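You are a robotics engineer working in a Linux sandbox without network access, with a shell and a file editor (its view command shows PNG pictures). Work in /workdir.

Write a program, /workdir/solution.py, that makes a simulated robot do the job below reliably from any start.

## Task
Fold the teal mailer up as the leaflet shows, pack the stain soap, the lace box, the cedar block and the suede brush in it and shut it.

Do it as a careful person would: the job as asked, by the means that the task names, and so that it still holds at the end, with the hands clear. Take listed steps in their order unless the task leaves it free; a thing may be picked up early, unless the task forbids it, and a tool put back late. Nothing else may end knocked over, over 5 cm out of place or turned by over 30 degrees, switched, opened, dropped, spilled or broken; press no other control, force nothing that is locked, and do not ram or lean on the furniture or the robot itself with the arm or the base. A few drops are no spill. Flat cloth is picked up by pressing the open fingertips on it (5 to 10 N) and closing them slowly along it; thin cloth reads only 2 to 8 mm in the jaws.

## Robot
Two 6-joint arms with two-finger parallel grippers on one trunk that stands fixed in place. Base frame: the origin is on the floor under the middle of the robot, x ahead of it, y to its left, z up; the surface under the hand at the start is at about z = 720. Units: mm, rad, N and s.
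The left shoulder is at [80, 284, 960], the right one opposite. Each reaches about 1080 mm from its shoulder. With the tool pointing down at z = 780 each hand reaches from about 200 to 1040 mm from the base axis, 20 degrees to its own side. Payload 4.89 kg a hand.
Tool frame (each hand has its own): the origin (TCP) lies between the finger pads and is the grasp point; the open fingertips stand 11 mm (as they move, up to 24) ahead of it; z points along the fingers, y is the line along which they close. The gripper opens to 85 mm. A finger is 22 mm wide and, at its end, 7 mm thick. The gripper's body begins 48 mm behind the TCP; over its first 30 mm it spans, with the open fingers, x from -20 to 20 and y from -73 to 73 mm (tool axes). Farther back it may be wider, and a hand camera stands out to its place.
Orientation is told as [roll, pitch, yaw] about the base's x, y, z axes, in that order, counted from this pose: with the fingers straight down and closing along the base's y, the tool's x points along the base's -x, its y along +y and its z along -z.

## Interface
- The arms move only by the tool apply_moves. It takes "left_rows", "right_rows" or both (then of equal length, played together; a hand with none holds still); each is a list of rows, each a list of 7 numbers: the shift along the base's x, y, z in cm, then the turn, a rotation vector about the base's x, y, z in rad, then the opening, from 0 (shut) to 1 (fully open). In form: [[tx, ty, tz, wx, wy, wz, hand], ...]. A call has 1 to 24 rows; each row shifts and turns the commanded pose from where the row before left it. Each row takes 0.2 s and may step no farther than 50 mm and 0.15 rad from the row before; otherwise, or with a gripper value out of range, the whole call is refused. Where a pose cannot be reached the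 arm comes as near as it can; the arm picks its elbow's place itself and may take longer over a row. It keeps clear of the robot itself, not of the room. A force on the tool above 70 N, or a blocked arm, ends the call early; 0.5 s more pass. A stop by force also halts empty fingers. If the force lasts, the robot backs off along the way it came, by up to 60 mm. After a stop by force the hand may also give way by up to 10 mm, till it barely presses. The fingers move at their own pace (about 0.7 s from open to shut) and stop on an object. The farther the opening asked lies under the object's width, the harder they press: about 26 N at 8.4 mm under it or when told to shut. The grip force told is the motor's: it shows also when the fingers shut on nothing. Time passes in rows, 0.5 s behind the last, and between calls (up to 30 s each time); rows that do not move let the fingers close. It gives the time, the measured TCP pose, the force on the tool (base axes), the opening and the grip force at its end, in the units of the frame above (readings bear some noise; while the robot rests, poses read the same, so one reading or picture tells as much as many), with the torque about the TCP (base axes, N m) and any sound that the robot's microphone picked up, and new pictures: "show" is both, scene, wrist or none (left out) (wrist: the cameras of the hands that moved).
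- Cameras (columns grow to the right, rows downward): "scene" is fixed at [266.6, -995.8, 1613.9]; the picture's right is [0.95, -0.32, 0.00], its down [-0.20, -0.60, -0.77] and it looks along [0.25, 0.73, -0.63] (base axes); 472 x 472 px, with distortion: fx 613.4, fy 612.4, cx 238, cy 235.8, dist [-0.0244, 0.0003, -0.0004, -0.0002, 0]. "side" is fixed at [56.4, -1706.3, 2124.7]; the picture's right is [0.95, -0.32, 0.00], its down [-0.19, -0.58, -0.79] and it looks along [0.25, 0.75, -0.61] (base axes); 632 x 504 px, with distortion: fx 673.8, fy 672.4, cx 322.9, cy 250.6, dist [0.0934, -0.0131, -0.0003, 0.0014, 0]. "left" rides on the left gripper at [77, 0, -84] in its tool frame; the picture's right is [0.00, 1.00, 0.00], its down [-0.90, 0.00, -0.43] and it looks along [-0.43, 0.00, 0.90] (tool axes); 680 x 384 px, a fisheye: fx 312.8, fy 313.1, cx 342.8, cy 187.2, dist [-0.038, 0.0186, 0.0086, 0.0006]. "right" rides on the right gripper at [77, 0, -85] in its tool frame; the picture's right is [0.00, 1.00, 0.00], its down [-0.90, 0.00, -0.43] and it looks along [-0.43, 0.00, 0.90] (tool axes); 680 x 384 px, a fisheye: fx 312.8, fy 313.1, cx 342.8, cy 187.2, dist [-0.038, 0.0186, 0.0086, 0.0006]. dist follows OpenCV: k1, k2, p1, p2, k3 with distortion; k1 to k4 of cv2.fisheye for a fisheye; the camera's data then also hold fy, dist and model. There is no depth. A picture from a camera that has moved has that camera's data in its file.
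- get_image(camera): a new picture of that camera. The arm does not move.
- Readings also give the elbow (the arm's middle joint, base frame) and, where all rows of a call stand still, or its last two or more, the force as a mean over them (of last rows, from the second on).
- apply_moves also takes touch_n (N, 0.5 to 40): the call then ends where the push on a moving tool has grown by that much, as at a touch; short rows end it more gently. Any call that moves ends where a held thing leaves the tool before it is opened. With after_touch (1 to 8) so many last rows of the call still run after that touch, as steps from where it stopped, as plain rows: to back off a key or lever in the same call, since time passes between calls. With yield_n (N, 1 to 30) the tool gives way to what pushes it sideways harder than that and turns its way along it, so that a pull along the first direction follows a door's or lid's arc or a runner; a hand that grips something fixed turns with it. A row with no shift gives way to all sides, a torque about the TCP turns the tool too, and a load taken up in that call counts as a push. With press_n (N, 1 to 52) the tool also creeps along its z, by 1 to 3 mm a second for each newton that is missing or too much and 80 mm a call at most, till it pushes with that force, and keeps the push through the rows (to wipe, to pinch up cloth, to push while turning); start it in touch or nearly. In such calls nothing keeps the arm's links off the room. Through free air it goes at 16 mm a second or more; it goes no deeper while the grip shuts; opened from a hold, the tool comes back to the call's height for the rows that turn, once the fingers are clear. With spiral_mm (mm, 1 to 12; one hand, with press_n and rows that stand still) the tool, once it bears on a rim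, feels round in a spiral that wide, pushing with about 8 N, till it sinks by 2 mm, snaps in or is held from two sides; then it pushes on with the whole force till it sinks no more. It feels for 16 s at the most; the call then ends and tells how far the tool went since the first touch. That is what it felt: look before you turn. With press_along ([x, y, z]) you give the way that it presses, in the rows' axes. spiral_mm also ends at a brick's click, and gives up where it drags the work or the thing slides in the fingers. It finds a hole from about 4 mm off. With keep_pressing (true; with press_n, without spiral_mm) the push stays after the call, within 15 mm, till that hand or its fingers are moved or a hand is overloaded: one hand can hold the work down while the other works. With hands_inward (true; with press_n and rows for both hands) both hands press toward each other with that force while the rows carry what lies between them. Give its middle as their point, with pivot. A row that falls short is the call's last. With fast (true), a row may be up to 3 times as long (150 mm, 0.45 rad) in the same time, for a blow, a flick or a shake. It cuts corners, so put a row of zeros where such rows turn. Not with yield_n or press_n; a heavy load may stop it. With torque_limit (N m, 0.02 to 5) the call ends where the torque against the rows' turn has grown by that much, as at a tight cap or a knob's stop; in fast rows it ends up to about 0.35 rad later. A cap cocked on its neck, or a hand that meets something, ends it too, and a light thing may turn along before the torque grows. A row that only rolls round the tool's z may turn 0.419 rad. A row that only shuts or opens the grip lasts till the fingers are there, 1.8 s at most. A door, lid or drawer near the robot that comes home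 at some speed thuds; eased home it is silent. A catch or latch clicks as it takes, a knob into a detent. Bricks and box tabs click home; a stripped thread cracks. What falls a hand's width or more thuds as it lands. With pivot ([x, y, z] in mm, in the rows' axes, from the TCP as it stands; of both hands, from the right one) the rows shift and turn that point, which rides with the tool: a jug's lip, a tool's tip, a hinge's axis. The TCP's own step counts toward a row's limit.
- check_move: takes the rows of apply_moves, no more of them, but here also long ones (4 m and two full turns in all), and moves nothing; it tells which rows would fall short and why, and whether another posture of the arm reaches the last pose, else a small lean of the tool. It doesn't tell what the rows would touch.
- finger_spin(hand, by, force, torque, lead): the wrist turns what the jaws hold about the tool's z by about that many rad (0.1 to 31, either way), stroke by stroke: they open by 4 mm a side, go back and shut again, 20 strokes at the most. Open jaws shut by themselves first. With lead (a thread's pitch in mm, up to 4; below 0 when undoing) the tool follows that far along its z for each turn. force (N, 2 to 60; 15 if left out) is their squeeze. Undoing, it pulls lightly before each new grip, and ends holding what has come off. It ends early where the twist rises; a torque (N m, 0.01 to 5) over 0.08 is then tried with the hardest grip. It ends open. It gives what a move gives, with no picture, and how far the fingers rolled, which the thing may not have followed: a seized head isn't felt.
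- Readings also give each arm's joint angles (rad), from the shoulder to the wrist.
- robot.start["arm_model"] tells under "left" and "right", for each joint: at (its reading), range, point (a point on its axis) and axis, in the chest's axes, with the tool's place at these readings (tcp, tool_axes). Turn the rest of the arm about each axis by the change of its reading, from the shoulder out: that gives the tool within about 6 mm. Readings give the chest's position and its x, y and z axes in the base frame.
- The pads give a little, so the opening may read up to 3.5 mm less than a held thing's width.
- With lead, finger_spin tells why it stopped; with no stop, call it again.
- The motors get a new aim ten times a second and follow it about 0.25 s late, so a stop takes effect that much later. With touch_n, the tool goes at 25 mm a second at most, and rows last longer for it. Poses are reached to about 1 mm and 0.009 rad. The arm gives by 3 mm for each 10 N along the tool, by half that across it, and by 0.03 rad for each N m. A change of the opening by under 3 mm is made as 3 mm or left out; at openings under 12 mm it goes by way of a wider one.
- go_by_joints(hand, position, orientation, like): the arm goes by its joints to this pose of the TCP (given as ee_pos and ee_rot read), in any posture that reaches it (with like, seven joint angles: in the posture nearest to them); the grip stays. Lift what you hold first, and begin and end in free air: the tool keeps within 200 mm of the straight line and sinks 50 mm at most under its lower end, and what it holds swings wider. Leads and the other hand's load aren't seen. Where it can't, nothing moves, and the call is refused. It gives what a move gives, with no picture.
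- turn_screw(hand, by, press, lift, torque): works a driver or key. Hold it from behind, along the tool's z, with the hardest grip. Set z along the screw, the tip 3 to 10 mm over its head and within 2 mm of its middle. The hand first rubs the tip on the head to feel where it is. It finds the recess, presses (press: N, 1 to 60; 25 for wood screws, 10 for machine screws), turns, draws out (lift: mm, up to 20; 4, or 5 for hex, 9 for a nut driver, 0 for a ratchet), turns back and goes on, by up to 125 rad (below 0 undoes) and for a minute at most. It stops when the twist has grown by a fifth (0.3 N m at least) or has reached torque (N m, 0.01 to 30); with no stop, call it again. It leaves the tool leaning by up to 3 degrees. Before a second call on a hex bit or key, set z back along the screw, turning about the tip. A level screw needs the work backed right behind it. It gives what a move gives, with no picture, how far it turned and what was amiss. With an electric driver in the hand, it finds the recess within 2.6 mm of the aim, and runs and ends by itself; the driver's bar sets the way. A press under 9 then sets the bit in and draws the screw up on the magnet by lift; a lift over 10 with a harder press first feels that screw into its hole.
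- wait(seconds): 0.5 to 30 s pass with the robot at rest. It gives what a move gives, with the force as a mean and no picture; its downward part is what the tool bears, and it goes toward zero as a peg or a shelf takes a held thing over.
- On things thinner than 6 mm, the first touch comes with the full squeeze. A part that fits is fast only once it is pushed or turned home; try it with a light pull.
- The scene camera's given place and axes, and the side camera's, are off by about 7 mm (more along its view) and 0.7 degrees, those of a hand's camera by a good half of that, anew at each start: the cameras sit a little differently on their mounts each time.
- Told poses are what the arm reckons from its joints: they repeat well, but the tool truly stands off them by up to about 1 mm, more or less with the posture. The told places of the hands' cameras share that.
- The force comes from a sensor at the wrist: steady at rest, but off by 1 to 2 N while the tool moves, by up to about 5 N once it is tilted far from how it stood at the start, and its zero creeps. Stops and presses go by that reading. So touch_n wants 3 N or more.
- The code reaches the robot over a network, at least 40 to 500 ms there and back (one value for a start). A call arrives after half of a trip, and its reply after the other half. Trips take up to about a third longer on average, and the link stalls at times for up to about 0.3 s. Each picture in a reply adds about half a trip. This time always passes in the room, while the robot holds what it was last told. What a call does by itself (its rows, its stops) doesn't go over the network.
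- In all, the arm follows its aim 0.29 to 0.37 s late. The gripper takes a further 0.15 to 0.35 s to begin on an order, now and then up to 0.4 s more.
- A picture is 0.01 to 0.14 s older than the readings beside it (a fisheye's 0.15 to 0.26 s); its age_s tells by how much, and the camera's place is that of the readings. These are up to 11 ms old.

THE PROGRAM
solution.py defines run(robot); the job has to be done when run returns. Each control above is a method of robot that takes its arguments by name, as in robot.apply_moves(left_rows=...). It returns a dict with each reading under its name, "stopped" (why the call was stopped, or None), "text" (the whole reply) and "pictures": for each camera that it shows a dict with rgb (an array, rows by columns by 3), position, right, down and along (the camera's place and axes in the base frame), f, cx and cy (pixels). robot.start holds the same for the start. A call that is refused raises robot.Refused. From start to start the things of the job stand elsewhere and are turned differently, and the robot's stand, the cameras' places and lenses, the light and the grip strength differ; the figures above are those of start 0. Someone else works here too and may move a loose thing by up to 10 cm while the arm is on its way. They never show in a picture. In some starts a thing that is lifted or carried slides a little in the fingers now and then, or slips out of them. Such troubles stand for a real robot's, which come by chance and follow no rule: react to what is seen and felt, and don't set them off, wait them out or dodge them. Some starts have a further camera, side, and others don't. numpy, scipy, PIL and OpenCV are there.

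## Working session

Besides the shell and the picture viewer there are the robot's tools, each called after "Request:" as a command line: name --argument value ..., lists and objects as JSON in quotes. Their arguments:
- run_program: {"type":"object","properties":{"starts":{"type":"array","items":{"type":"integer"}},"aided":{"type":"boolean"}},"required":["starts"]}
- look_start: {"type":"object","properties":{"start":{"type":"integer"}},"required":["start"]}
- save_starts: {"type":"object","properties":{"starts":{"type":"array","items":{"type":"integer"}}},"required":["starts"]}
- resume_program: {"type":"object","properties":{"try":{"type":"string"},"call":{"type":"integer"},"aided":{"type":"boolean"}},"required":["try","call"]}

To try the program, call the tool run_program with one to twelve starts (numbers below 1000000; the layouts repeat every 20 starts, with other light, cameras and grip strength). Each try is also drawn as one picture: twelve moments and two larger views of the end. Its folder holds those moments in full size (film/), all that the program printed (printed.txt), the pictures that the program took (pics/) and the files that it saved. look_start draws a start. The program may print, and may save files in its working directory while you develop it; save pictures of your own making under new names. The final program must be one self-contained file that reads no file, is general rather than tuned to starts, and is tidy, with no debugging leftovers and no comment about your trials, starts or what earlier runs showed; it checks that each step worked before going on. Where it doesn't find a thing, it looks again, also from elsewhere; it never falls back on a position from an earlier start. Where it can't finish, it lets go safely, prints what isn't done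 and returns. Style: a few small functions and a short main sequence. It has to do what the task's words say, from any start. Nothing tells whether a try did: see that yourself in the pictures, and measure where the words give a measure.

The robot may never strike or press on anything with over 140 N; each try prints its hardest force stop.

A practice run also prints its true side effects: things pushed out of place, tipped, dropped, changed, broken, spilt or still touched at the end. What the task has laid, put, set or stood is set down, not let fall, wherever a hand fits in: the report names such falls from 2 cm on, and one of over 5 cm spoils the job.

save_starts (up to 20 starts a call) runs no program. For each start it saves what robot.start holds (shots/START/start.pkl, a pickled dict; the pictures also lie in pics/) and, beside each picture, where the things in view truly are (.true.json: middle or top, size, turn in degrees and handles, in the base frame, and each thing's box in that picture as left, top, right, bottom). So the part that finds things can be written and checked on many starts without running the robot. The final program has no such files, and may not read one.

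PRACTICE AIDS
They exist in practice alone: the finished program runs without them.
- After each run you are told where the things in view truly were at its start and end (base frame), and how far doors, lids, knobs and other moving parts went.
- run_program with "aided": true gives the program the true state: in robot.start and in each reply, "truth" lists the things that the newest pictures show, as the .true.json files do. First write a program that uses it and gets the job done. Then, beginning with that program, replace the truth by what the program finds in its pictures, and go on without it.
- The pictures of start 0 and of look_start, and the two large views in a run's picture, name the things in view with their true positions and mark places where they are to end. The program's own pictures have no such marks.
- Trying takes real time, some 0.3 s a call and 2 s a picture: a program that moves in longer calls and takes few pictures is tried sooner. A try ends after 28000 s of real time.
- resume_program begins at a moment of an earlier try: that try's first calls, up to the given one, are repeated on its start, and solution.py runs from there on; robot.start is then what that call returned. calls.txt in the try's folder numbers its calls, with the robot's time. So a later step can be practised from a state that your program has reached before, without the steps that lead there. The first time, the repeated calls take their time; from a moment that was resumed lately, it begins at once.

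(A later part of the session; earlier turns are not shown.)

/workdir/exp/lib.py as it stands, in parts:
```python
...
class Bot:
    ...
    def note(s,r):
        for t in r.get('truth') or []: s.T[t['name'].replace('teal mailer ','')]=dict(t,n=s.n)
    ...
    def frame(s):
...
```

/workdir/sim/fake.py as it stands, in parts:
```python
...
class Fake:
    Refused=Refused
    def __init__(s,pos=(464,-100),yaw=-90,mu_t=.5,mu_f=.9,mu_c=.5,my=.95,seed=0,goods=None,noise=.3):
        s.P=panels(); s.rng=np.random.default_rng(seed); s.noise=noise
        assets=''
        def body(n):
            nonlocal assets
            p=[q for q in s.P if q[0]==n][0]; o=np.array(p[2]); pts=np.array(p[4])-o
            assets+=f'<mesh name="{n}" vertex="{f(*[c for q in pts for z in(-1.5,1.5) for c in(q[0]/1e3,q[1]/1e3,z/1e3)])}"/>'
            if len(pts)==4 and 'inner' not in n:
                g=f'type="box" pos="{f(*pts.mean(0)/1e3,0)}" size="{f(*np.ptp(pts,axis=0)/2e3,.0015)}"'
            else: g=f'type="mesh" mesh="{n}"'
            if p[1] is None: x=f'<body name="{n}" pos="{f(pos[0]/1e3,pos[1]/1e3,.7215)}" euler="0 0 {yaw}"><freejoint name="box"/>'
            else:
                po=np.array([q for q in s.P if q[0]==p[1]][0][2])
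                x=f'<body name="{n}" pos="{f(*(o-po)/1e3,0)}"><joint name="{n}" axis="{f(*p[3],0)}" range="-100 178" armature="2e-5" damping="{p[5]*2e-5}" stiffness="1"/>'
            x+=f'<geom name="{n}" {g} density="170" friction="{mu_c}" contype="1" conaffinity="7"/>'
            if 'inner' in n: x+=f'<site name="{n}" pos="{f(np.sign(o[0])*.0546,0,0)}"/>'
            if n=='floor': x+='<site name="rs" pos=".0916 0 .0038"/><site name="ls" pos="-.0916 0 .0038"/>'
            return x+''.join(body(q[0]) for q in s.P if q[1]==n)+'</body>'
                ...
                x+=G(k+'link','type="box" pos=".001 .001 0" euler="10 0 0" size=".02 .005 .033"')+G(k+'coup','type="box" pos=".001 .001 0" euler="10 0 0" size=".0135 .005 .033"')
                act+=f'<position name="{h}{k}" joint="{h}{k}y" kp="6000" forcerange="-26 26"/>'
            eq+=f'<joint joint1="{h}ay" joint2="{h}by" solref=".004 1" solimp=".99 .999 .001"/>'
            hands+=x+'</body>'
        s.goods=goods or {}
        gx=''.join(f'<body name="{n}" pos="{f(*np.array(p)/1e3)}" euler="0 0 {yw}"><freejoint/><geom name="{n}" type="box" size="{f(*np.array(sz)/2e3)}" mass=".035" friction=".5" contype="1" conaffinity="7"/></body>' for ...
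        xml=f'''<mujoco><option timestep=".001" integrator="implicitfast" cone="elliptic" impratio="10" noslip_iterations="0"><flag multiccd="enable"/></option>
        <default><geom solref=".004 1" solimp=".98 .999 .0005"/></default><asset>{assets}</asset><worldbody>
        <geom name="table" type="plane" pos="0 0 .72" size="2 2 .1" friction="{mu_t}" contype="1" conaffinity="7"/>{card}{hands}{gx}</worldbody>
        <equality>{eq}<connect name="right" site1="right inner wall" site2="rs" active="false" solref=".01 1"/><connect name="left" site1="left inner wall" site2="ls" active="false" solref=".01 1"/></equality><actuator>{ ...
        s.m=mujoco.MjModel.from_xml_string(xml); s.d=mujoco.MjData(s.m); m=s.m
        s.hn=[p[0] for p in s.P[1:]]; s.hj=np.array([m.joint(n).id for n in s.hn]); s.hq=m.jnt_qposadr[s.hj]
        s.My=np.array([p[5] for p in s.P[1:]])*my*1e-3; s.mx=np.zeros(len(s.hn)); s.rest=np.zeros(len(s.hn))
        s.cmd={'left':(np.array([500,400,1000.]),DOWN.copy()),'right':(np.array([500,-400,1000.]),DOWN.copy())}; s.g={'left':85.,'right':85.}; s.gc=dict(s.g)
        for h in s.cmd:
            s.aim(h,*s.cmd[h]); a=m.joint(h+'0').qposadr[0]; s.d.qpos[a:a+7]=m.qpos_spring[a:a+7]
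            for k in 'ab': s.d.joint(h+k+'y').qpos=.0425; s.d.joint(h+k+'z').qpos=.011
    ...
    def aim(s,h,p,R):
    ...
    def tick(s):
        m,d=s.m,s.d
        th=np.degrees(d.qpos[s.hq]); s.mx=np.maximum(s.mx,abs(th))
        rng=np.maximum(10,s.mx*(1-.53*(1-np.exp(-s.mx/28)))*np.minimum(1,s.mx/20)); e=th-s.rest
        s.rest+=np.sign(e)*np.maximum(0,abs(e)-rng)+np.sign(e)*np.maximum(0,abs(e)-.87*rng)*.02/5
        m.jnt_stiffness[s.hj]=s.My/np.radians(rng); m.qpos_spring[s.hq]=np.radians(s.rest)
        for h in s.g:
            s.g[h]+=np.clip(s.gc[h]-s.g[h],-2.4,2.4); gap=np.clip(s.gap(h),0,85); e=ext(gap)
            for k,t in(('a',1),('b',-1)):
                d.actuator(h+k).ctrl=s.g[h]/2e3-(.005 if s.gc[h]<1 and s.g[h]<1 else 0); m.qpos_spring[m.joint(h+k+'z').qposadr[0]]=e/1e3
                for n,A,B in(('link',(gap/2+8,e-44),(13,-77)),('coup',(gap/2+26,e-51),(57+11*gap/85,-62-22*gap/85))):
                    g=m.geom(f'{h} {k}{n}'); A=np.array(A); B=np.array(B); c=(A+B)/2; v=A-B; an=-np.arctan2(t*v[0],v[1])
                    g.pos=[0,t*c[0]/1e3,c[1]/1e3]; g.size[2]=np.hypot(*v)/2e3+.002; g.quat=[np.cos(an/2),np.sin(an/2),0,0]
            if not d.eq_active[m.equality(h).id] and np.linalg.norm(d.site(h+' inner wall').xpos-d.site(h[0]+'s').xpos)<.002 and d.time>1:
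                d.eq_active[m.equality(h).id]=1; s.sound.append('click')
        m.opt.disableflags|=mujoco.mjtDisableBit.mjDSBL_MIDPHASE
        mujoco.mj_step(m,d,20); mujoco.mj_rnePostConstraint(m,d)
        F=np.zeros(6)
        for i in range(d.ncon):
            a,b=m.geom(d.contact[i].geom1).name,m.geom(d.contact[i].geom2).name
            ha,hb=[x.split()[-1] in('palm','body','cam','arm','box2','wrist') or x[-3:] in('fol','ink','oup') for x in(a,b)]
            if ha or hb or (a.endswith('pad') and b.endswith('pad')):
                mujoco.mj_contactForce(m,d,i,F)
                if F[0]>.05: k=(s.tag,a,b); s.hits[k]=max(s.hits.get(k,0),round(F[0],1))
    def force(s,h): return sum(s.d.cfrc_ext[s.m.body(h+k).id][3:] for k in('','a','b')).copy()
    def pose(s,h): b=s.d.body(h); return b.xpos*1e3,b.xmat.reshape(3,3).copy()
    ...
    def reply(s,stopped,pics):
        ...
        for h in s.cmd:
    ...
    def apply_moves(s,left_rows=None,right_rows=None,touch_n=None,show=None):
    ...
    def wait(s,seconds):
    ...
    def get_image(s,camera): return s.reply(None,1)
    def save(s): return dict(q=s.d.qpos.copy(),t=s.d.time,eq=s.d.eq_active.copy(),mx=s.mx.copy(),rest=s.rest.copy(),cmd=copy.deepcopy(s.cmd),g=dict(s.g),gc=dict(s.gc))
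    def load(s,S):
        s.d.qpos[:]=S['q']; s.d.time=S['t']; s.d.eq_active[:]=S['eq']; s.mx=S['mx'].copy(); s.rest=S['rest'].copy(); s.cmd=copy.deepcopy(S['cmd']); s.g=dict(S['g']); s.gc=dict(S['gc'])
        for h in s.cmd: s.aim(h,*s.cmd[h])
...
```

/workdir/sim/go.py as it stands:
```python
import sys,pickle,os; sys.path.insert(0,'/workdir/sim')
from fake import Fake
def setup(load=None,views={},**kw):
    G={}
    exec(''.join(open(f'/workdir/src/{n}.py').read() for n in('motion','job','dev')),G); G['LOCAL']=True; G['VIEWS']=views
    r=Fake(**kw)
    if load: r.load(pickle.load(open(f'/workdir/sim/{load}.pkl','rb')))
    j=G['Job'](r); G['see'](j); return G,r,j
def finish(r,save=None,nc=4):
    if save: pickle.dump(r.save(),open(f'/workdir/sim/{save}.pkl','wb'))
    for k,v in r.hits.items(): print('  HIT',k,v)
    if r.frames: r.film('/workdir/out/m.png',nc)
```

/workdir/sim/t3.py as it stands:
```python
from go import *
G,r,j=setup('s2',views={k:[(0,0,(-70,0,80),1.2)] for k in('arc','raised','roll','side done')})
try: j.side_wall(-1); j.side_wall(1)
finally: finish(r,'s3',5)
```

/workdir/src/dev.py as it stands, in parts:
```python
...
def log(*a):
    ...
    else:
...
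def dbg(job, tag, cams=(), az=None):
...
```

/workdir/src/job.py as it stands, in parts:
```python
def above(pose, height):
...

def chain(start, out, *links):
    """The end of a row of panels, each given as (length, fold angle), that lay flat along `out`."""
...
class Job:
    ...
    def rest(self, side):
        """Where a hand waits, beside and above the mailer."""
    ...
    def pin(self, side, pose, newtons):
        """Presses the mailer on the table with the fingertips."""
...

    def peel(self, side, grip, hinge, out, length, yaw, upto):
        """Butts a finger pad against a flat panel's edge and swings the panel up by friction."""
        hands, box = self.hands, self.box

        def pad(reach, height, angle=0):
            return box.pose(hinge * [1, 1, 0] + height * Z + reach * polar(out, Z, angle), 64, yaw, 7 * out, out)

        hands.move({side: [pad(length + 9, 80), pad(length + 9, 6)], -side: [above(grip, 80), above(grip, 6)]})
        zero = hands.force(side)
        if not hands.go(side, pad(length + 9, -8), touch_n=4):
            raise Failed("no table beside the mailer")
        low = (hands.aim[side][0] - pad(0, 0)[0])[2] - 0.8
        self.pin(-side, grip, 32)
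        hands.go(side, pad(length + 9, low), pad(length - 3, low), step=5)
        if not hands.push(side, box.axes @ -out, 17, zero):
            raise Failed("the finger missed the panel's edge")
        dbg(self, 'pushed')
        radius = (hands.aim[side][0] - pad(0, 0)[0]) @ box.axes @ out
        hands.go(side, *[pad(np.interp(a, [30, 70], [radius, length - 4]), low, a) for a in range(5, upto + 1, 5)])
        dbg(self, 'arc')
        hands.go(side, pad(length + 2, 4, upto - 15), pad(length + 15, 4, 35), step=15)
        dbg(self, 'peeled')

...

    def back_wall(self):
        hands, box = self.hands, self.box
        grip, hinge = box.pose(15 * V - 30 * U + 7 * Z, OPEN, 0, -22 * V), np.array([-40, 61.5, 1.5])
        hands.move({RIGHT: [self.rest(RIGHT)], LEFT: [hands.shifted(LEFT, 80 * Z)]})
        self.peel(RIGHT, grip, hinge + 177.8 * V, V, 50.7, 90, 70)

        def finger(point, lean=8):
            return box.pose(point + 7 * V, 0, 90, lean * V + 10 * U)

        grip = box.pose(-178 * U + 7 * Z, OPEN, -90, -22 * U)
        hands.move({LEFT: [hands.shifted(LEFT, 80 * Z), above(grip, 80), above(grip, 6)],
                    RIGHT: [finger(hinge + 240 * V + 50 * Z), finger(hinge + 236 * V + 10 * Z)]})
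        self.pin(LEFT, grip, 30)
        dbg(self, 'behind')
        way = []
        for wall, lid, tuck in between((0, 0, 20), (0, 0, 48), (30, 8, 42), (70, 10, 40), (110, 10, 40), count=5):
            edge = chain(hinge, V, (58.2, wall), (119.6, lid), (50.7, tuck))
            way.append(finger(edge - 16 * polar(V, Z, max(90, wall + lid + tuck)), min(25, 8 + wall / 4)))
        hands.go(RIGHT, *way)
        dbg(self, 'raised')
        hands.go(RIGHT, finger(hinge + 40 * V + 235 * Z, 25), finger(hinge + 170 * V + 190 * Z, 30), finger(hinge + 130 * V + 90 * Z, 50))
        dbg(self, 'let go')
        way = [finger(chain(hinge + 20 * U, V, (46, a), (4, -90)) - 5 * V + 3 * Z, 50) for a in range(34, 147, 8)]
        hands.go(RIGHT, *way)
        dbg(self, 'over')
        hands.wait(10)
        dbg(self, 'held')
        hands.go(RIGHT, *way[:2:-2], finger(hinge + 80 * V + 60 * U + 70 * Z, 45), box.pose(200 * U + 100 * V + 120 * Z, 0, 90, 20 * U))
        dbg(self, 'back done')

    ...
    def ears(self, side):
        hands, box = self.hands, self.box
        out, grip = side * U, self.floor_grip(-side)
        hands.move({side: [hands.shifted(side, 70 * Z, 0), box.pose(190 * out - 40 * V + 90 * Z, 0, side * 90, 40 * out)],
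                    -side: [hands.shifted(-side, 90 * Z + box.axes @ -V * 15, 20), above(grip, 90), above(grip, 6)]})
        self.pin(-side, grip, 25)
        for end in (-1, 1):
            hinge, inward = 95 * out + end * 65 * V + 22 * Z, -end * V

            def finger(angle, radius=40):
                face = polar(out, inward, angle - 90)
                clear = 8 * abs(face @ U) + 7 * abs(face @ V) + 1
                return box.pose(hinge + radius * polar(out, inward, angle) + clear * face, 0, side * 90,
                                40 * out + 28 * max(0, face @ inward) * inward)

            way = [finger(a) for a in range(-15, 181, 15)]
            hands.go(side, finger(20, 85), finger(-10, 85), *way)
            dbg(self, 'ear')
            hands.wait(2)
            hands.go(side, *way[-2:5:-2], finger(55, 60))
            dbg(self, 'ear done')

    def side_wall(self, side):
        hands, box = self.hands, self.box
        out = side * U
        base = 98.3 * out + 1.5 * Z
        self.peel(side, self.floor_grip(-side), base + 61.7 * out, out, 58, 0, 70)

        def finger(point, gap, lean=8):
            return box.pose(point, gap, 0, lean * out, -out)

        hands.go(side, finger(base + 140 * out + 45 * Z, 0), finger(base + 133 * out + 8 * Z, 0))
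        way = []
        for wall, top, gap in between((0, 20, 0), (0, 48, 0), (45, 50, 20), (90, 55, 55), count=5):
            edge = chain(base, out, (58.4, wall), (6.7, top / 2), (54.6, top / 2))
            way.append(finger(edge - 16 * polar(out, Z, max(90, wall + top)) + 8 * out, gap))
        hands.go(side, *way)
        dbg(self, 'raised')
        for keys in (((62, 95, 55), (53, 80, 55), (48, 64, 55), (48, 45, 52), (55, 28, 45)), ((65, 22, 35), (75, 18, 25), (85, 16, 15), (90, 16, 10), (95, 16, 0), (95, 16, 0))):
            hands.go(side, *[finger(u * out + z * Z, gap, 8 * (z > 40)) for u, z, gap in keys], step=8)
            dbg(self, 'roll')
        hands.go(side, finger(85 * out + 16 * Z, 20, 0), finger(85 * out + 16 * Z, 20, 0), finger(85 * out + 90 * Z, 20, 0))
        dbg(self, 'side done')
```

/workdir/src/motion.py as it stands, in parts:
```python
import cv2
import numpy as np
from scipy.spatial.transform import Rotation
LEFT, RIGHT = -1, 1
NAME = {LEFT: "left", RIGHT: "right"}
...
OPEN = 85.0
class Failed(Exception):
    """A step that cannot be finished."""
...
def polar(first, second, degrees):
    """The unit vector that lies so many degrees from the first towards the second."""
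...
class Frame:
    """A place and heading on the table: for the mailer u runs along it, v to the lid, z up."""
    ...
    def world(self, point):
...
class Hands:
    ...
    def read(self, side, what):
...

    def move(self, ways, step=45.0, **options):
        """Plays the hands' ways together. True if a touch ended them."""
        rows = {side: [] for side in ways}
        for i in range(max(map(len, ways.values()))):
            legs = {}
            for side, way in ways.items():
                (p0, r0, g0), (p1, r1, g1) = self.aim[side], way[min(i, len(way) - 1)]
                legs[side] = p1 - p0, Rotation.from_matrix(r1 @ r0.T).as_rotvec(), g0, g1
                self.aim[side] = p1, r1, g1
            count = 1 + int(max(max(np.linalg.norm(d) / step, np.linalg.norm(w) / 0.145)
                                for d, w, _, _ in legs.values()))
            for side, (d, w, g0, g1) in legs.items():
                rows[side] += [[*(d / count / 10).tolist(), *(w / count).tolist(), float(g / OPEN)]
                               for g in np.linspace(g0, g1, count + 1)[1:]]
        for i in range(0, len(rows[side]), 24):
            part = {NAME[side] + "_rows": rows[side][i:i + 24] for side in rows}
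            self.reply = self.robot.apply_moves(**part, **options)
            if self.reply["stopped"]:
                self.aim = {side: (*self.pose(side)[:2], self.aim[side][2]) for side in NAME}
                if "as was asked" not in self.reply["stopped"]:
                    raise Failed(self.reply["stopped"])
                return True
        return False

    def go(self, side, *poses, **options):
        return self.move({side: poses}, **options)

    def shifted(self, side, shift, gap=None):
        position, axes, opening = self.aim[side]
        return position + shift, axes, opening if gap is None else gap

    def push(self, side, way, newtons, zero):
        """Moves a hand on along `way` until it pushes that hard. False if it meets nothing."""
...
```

```bash
cd /workdir && python3 - <<'E'
s=open('/workdir/sim/fake.py').read()
s=s.replace("mu_t=.5,mu_f=.9,mu_c=.5","mu_t=.45,mu_f=.6,mu_c=.45")
s=s.replace("m.jnt_stiffness[s.hj]=s.My/np.radians(rng); m.qpos_spring[s.hq]=np.radians(s.rest)",
"w=np.minimum(1,s.mx/50); k=s.My*(1-.38*w)/np.radians(rng); fr=.19*s.My*w; m.dof_frictionloss[m.jnt_dofadr[s.hj]]=fr+1e-5; m.jnt_stiffness[s.hj]=k; m.qpos_spring[s.hq]=np.radians(s.rest)-fr/k")
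s=s.replace("e=th-s.rest\n","e=np.maximum(0,th-s.rest)\n")
s=s.replace('stiffness="1"/>','stiffness="1" frictionloss="1e-5" solreffriction=".002 1" solimpfriction=".999 .9999 .001"/>')
s=s.replace('''friction="{mu_t}" contype''','''friction="{mu_t}" contype''')
s=s.replace("def save(s): return dict(","def save(s):\n        s.cmd={h:s.pose(h) for h in s.cmd}\n        return dict(")
open('/workdir/sim/fake.py','w').write(s)

s=open('/workdir/src/motion.py').read()
i=s.index('    def move(self'); k=s.index('    def go(self')
s=s[:i]+'''    def move(self, ways, step=45.0, **options):
        """Plays the hands' ways together. True if a touch ended them."""
        rows, legs = {side: [] for side in ways}, []
        for leg in range(max(map(len, ways.values()))):
            steps = {}
            for side, way in ways.items():
                (p0, r0, g0), (p1, r1, g1) = self.aim[side], way[min(leg, len(way) - 1)]
                steps[side] = p1 - p0, Rotation.from_matrix(r1 @ r0.T).as_rotvec(), g0, g1
                self.aim[side] = p1, r1, g1
            count = 1 + int(max(max(np.linalg.norm(d) / step, np.linalg.norm(w) / 0.145)
                                for d, w, _, _ in steps.values()))
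            legs += [leg] * count
            for side, (d, w, g0, g1) in steps.items():
                rows[side] += [[*(d / count / 10).tolist(), *(w / count).tolist(), float(g / OPEN)]
                               for g in np.linspace(g0, g1, count + 1)[1:]]
        for first in range(0, len(legs), 24):
            part = {NAME[side] + "_rows": rows[side][first:first + 24] for side in ways}
            self.reply = self.robot.apply_moves(**part, **options)
            note(self.reply)
            why = self.reply["stopped"]
            if why:
                self.aim = {side: (*self.pose(side)[:2], self.aim[side][2]) for side in NAME}
                if "as was asked" in why:
                    return True
                if "left the tool" not in why:
                    raise Failed(why)
                leg = legs[first + int(re.search(r"row (\\d+)", why).group(1)) - 1]
                return self.move({side: way[min(leg, len(way) - 1):] for side, way in ways.items()}, step, **options)
        return False

'''+s[k:]
s=s.replace("import cv2\n","import re\n\nimport cv2\n")
open('/workdir/src/motion.py','w').write(s)

s=open('/workdir/src/dev.py').read()
s+='''def note(r):
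    if r['stopped'] and 'as was asked' not in r['stopped']: log('   STOP', r['stopped'])
    for l in r['text'].split('\\n'):
        if l and not re.match(r'(time|left_|right_|chest|stopped|truth|pictures?)', l): log('   NOTE t=%.0f' % r['time'], l[:200])
'''
open('/workdir/src/dev.py','w').write(s)

s=open('/workdir/src/job.py').read()
i=s.index('    def peel'); k=s.index('    def back_wall')
s=s[:i]+'''    def peel(self, side, grip, hinge, out, length, yaw):
        """Butts a finger pad against a flat panel's edge and lifts the panel by friction."""
        hands, box = self.hands, self.box

        def pad(reach, height, angle=0):
            return box.pose(hinge * [1, 1, 0] + height * Z + reach * polar(out, Z, angle), 64, yaw, 7 * out, out)

        def reach(pose):
            return (pose[0] - pad(0, 0)[0]) @ box.axes @ out

        hands.move({side: [pad(length + 9, 80), pad(length + 9, 6)], -side: [above(grip, 80), above(grip, 6)]})
        zero = hands.force(side)
        hands.go(side, pad(length + 9, -5), touch_n=4)
        low = (hands.aim[side][0] - pad(0, 0)[0])[2] - 0.8
        self.pin(-side, grip, 32)
        hands.go(side, pad(length + 9, low), pad(length - 6, low), step=5)
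        if not hands.push(side, box.axes @ -out, 17, zero):
            raise Failed("the finger missed the panel's edge")
        dbg(self, 'pushed')
        shift = reach(hands.pose(side)) + 2 - length
        radius = reach(hands.aim[side]) - shift
        self.box = box = Frame(box.world(shift * out), box.yaw)
        hands.go(side, *[pad(radius, low, a) for a in range(5, 61, 5)])
        dbg(self, 'arc')
        hands.go(side, pad(length + 4, 4, 50), pad(length + 15, 4, 35), step=15)
        dbg(self, 'peeled')

    def front_wall(self, side):
        hands, hinge = self.hands, np.array([side * 30, -61.5, 1.5])
        self.peel(side, self.box.pose(28 * V + 10 * Z, OPEN, 0, 42 * V), hinge, -V, 57.5, side * 90)

        def finger(point):
            return self.box.pose(point - 7 * V, 0, side * 90, -15 * V + side * 10 * U)

        hands.go(side, finger(hinge - 72 * V + 40 * Z), finger(hinge - 68 * V + 3 * Z), step=12)
        hands.go(side, *[finger(chain(hinge, -V, (54, a)) - 15 * Z) for a in range(20, 81, 10)],
                 *[finger(chain(hinge, -V, (45, a), (3, -90))) for a in range(90, 141, 5)])
        dbg(self, 'over')
        hands.wait(10)
        dbg(self, 'held')
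        hands.go(side, *[finger(chain(hinge, -V, (47, a), (3, -90))) for a in (120, 100, 80, 60)], finger(hinge - 30 * V + 90 * Z))
        dbg(self, 'front done')

    def carry(self, side, *frames):
        """Takes the mailer by its front wall and slides it through the frames."""
        def pinch(frame, gap):
            return frame.pose(-62 * V + 28 * Z, gap, side * 90)

        self.hands.go(side, above(pinch(self.box, 50), 70), pinch(self.box, 50), pinch(self.box, 0), pinch(self.box, 0))
        dbg(self, 'pinched')
        self.hands.go(side, *[pinch(frame, 0) for frame in frames], step=20)
        self.box = frames[-1]
        self.hands.go(side, pinch(self.box, 40), pinch(self.box, 40), above(pinch(self.box, 40), 70))
        dbg(self, 'carried')

'''+s[k:]
s=s.replace('''        hands.move({RIGHT: [self.rest(RIGHT)], LEFT: [hands.shifted(LEFT, 80 * Z)]})
        self.peel(RIGHT, grip, hinge + 177.8 * V, V, 50.7, 90, 70)
''','''        self.peel(RIGHT, grip, hinge + 177.8 * V, V, 50.7, 90)
        box = self.box
''').replace("finger(hinge + 236 * V + 10 * Z)","finger(hinge + 236 * V + 4 * Z)")
s=s.replace("58, 0, 70)\n","58, 0)\n        box = self.box\n").replace("finger(base + 133 * out + 8 * Z, 0)","finger(base + 133 * out + 3 * Z, 0)")
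s=s.replace('''    def side_wall(self''','''    def nudge(self, side):
        """Sets the front and back wall upright again after the ears have pressed them outwards."""
        box = self.box
        for end, lean in ((1, 45), (-1, 15)):
            hinge = side * 60 * U + end * 61.5 * V + 1.5 * Z
            way = [box.pose(chain(hinge, end * V, (44, a)) + end * 9 * V, 0, side * 90, end * lean * V + side * 20 * U)
                   for a in (42, 65, 88)]
            around = box.pose(side * 175 * U + end * 100 * V + 70 * Z, 0, side * 90, side * 30 * U + end * lean / 2 * V)
            self.hands.go(side, around, *way, way[-1], way[0], around)
            dbg(self, 'nudged')

    def side_wall(self''')
s=s.replace("hands.shifted(side, 70 * Z, 0)","hands.shifted(side, 70 * Z)").replace("[hands.shifted(-side, 90 * Z + box.axes @ -V * 15, 20), above(grip, 90)","[hands.shifted(-side, 90 * Z + box.axes @ -V * 15), above(grip, 90)")
open('/workdir/src/job.py','w').write(s)
E
cat > sim/t1.py <<'E'
from go import *
G,r,j=setup(views={k:[(90,0,(0,80,110),.85)] for k in('arc','over','front done','behind','raised','let go','back done')})
globals().update({k:G[k] for k in 'LEFT RIGHT Z U V Frame'.split()}); h=j.hands
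try:
    j.front_wall(1); h.move({RIGHT:[j.rest(RIGHT)],LEFT:[h.shifted(LEFT,90*Z)]}); j.carry(LEFT,Frame([410,-80,720],-90)); j.back_wall(); h.go(LEFT,h.shifted(LEFT,20*Z))
finally: finish(r,'s1',5)
E
cat > sim/t2.py <<'E'
from go import *
G,r,j=setup('s1',views={'ear':[(0,90,(0,0,0),1)],'ear done':[(0,90,(0,0,0),1)]})
try: j.ears(1); j.ears(-1); j.nudge(-1); j.hands.go(1,j.hands.shifted(1,20*G['Z']))
finally: finish(r,'s2',4)
E
cd sim && python3 t1.py | cut -c1-10,75- && python3 t2.py | cut -c1-200 && python3 t3.py 2>&1| cut -c1-200
```

```text
pushed    5 -16.9  -0.2] g67 |box [-0.1  1.4] 0.2 tilt 0 
arc       .6 -11.1  13. ] g66 |box [-0.1  0.4] 0.3 tilt 0 FW=58
peeled    0. 0.] g64 |box [-0.1  0.4] 0.3 tilt 0 FW=26
over      2 -1.6  4.3] g0 |box [-0.1  0.4] 0.3 tilt 0 FW=134
held        -2.2  2.2] g0 |box [-0.1  0.5] 0.3 tilt 0 FW=135
front done0. 0.] g0 |box [-0.1  0.5] 0.3 tilt 0 FW=78
pinched   . 0. 0.] g85 |box [ 0.3 -0.5] 0.0 tilt 0 FW=90
carried   0.] g85 |box [0.6 0.3] -0.0 tilt 0 FW=78
pushed    -0.5 18.8 -0.2] g67 |box [ 0.8 -0.8] 0.0 tilt 0 FW=77 TF=-2
arc        0.1 10.2 12. ] g66 |box [ 0.8 -0.7] 0.2 tilt 0 FW=77 TF=58
peeled    0. 0. 0.] g64 |box [ 0.8 -0.7] 0.2 tilt 0 FW=77 TF=26
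behind     F[0. 0. 0.] g0 |box [ 0.8 -0.6] 0.2 tilt 0 FW=76 TF=26
raised     F[ 0.2 -0.4  2. ] g0 |box [ 0.7 -1.2] 0.0 tilt 0 BW=93 FW=76 LID=31 TF=40
let go     F[0.9 3.3 2. ] g0 |box [ 0.7 -1.5] -0.0 tilt 0 BW=13 FW=76 LID=6 TF=48
over       F[0. 0. 0.] g0 |box [ 0.9 -3.3] -0.6 tilt 0 BW=12 FW=75 LID=4 TF=74
held       F[0. 0. 0.] g0 |box [ 0.9 -3.3] -0.6 tilt 0 BW=13 FW=75 LID=4 TF=73
back done  F[0. 0. 0.] g0 |box [ 0.9 -3.3] -0.5 tilt 0 BW=13 FW=74 LID=3 TF=50
  HIT ('ra
  HIT ('ra
  HIT ('le
  HIT ('le
  HIT ('he
ear        t=92 |l [-20  -6   7] F[ 0.3  0.6 24.5] g20 |r [ 55 -57  22] F[0.4 1.5 0.2] g0 |box [-0.1 -0.1] 0.0 tilt 0 BW=13 FW=59 LID=4 RFE=169 TF=50
ear done   t=95 |l [-20  -6   7] F[ 0.1  0.2 24.5] g20 |r [139 -22  22] F[0. 0. 0.] g0 |box [-0.1 -0.1] 0.0 tilt 0 BW=13 FW=59 LID=4 RFE=93 TF=50
ear        t=100 |l [-20  -6   7] F[ 0.   0.1 24.4] g20 |r [55 57 22] F[0.2 0.  0.1] g0 |box [-0.1 -0.1] 0.0 tilt 0 BW=13 FW=59 LID=4 RFE=102 TF=50
ear done   t=103 |l [-20  -6   7] F[ 0.   0.  24.4] g20 |r [139  23  22] F[0. 0. 0.] g0 |box [-0.1 -0.1] -0.0 tilt 0 BW=13 FW=59 LID=4 RFE=94 TF=51
ear        t=113 |l [-56 -57  23] F[-0.4  1.5  0.2] g0 |r [20 -5  7] F[ 0.6 -0.9 27.3] g20 |box [-0.1  0. ] 0.0 tilt 0 BW=14 FW=59 LFE=168 LID=4 RFE=93 TF=51
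ear done   t=116 |l [-139  -22   22] F[0. 0. 0.] g0 |r [20 -5  7] F[ 0.3 -0.5 27.3] g20 |box [-0.1  0. ] 0.0 tilt 0 BW=14 FW=59 LFE=93 LID=4 RFE=93 TF=51
ear        t=120 |l [-55  57  22] F[-0.2  0.   0.1] g0 |r [20 -5  7] F[ 0.2 -0.2 27.3] g20 |box [-0.1  0. ] 0.0 tilt 0 BW=14 FW=59 LFE=102 LID=4 RFE=93 TF=51
ear done   t=124 |l [-139   22   22] F[0. 0. 0.] g0 |r [20 -5  7] F[ 0.1 -0.1 27.3] g20 |box [-0.1  0. ] 0.0 tilt 0 BW=14 FW=59 LFE=93 LID=4 RFE=93 TF=51
nudged     t=127 |l [-175  100   70] F[0. 0. 0.] g0 |r [20 -5  7] F[ 0.1 -0.1 27.3] g20 |box [-0.1  0.1] 0.0 tilt 0 BW=13 FW=59 LFE=93 LID=3 RFE=93 TF=51
nudged     t=131 |l [-175 -100   71] F[0. 0. 0.] g0 |r [20 -5  7] F[ 0.  -0.  27.3] g20 |box [-0.1  0.1] 0.0 tilt 0 BW=13 FW=78 LFE=93 LID=3 RFE=93 TF=51
  HIT ('ear done', 'right acoup', 'right front ear') 0.6
  HIT ('ear', 'right acoup', 'right front ear') 0.7
  HIT ('ear done', 'left bcoup', 'left front ear') 0.5
  HIT ('ear', 'left bcoup', 'left front ear') 0.7
  HIT ('ear done', 'left acoup', 'left lid wing') 1.7
pushed     t=140 |l [-183    0    5] F[-17.    0.3  -0.3] g67 |r [20 -5  7] F[ 3.2 -2.3 32.8] g20 |box [ 0.5 -0.3] 0.0 tilt 0 BW=16 FW=76 LFE=93 LIW=-6 LOW=6 LWT=-6 LID=5 RFE=93 TF=51
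arc        t=143 |l [-156    0   50] F[-5.4  0.4  1.6] g65 |r [19 -5  7] F[ 3.8 -1.2 32.8] g20 |box [-0.2 -0.2] 0.0 tilt 0 BW=16 FW=76 LFE=92 LIW=-53 LOW=58 LWT=-12 LID=5 RFE=92 TF=51
peeled     t=144 |l [-188    0   50] F[0. 0. 0.] g64 |r [19 -5  7] F[ 3.  -1.  32.8] g20 |box [-0.2 -0.2] 0.0 tilt 0 BW=16 FW=76 LFE=92 LIW=-15 LOW=24 LID=5 RFE=92 TF=51
raised     t=149 |l [-99   0  85] F[-1.1  0.   2.8] g55 |r [19 -5  7] F[ 1.4 -0.3 32.8] g20 |box [-0.3 -0.2] 0.0 tilt 0 BW=16 FW=75 LFE=118 LIW=24 LOW=98 LWT=13 LID=5 RFE=92 TF=51
   STOP force
  HIT ('', 'front wall', 'right acoup') 0.5
Traceback (most recent call last):
  File "/workdir/sim/t3.py", line 3, in <module>
    try: j.side_wall(-1); j.side_wall(1)
         ~~~~~~~~~~~^^^^
  File "<string>", line 293, in side_wall
  File "<string>", line 101, in go
  File "<string>", line 95, in move
Failed: force
```

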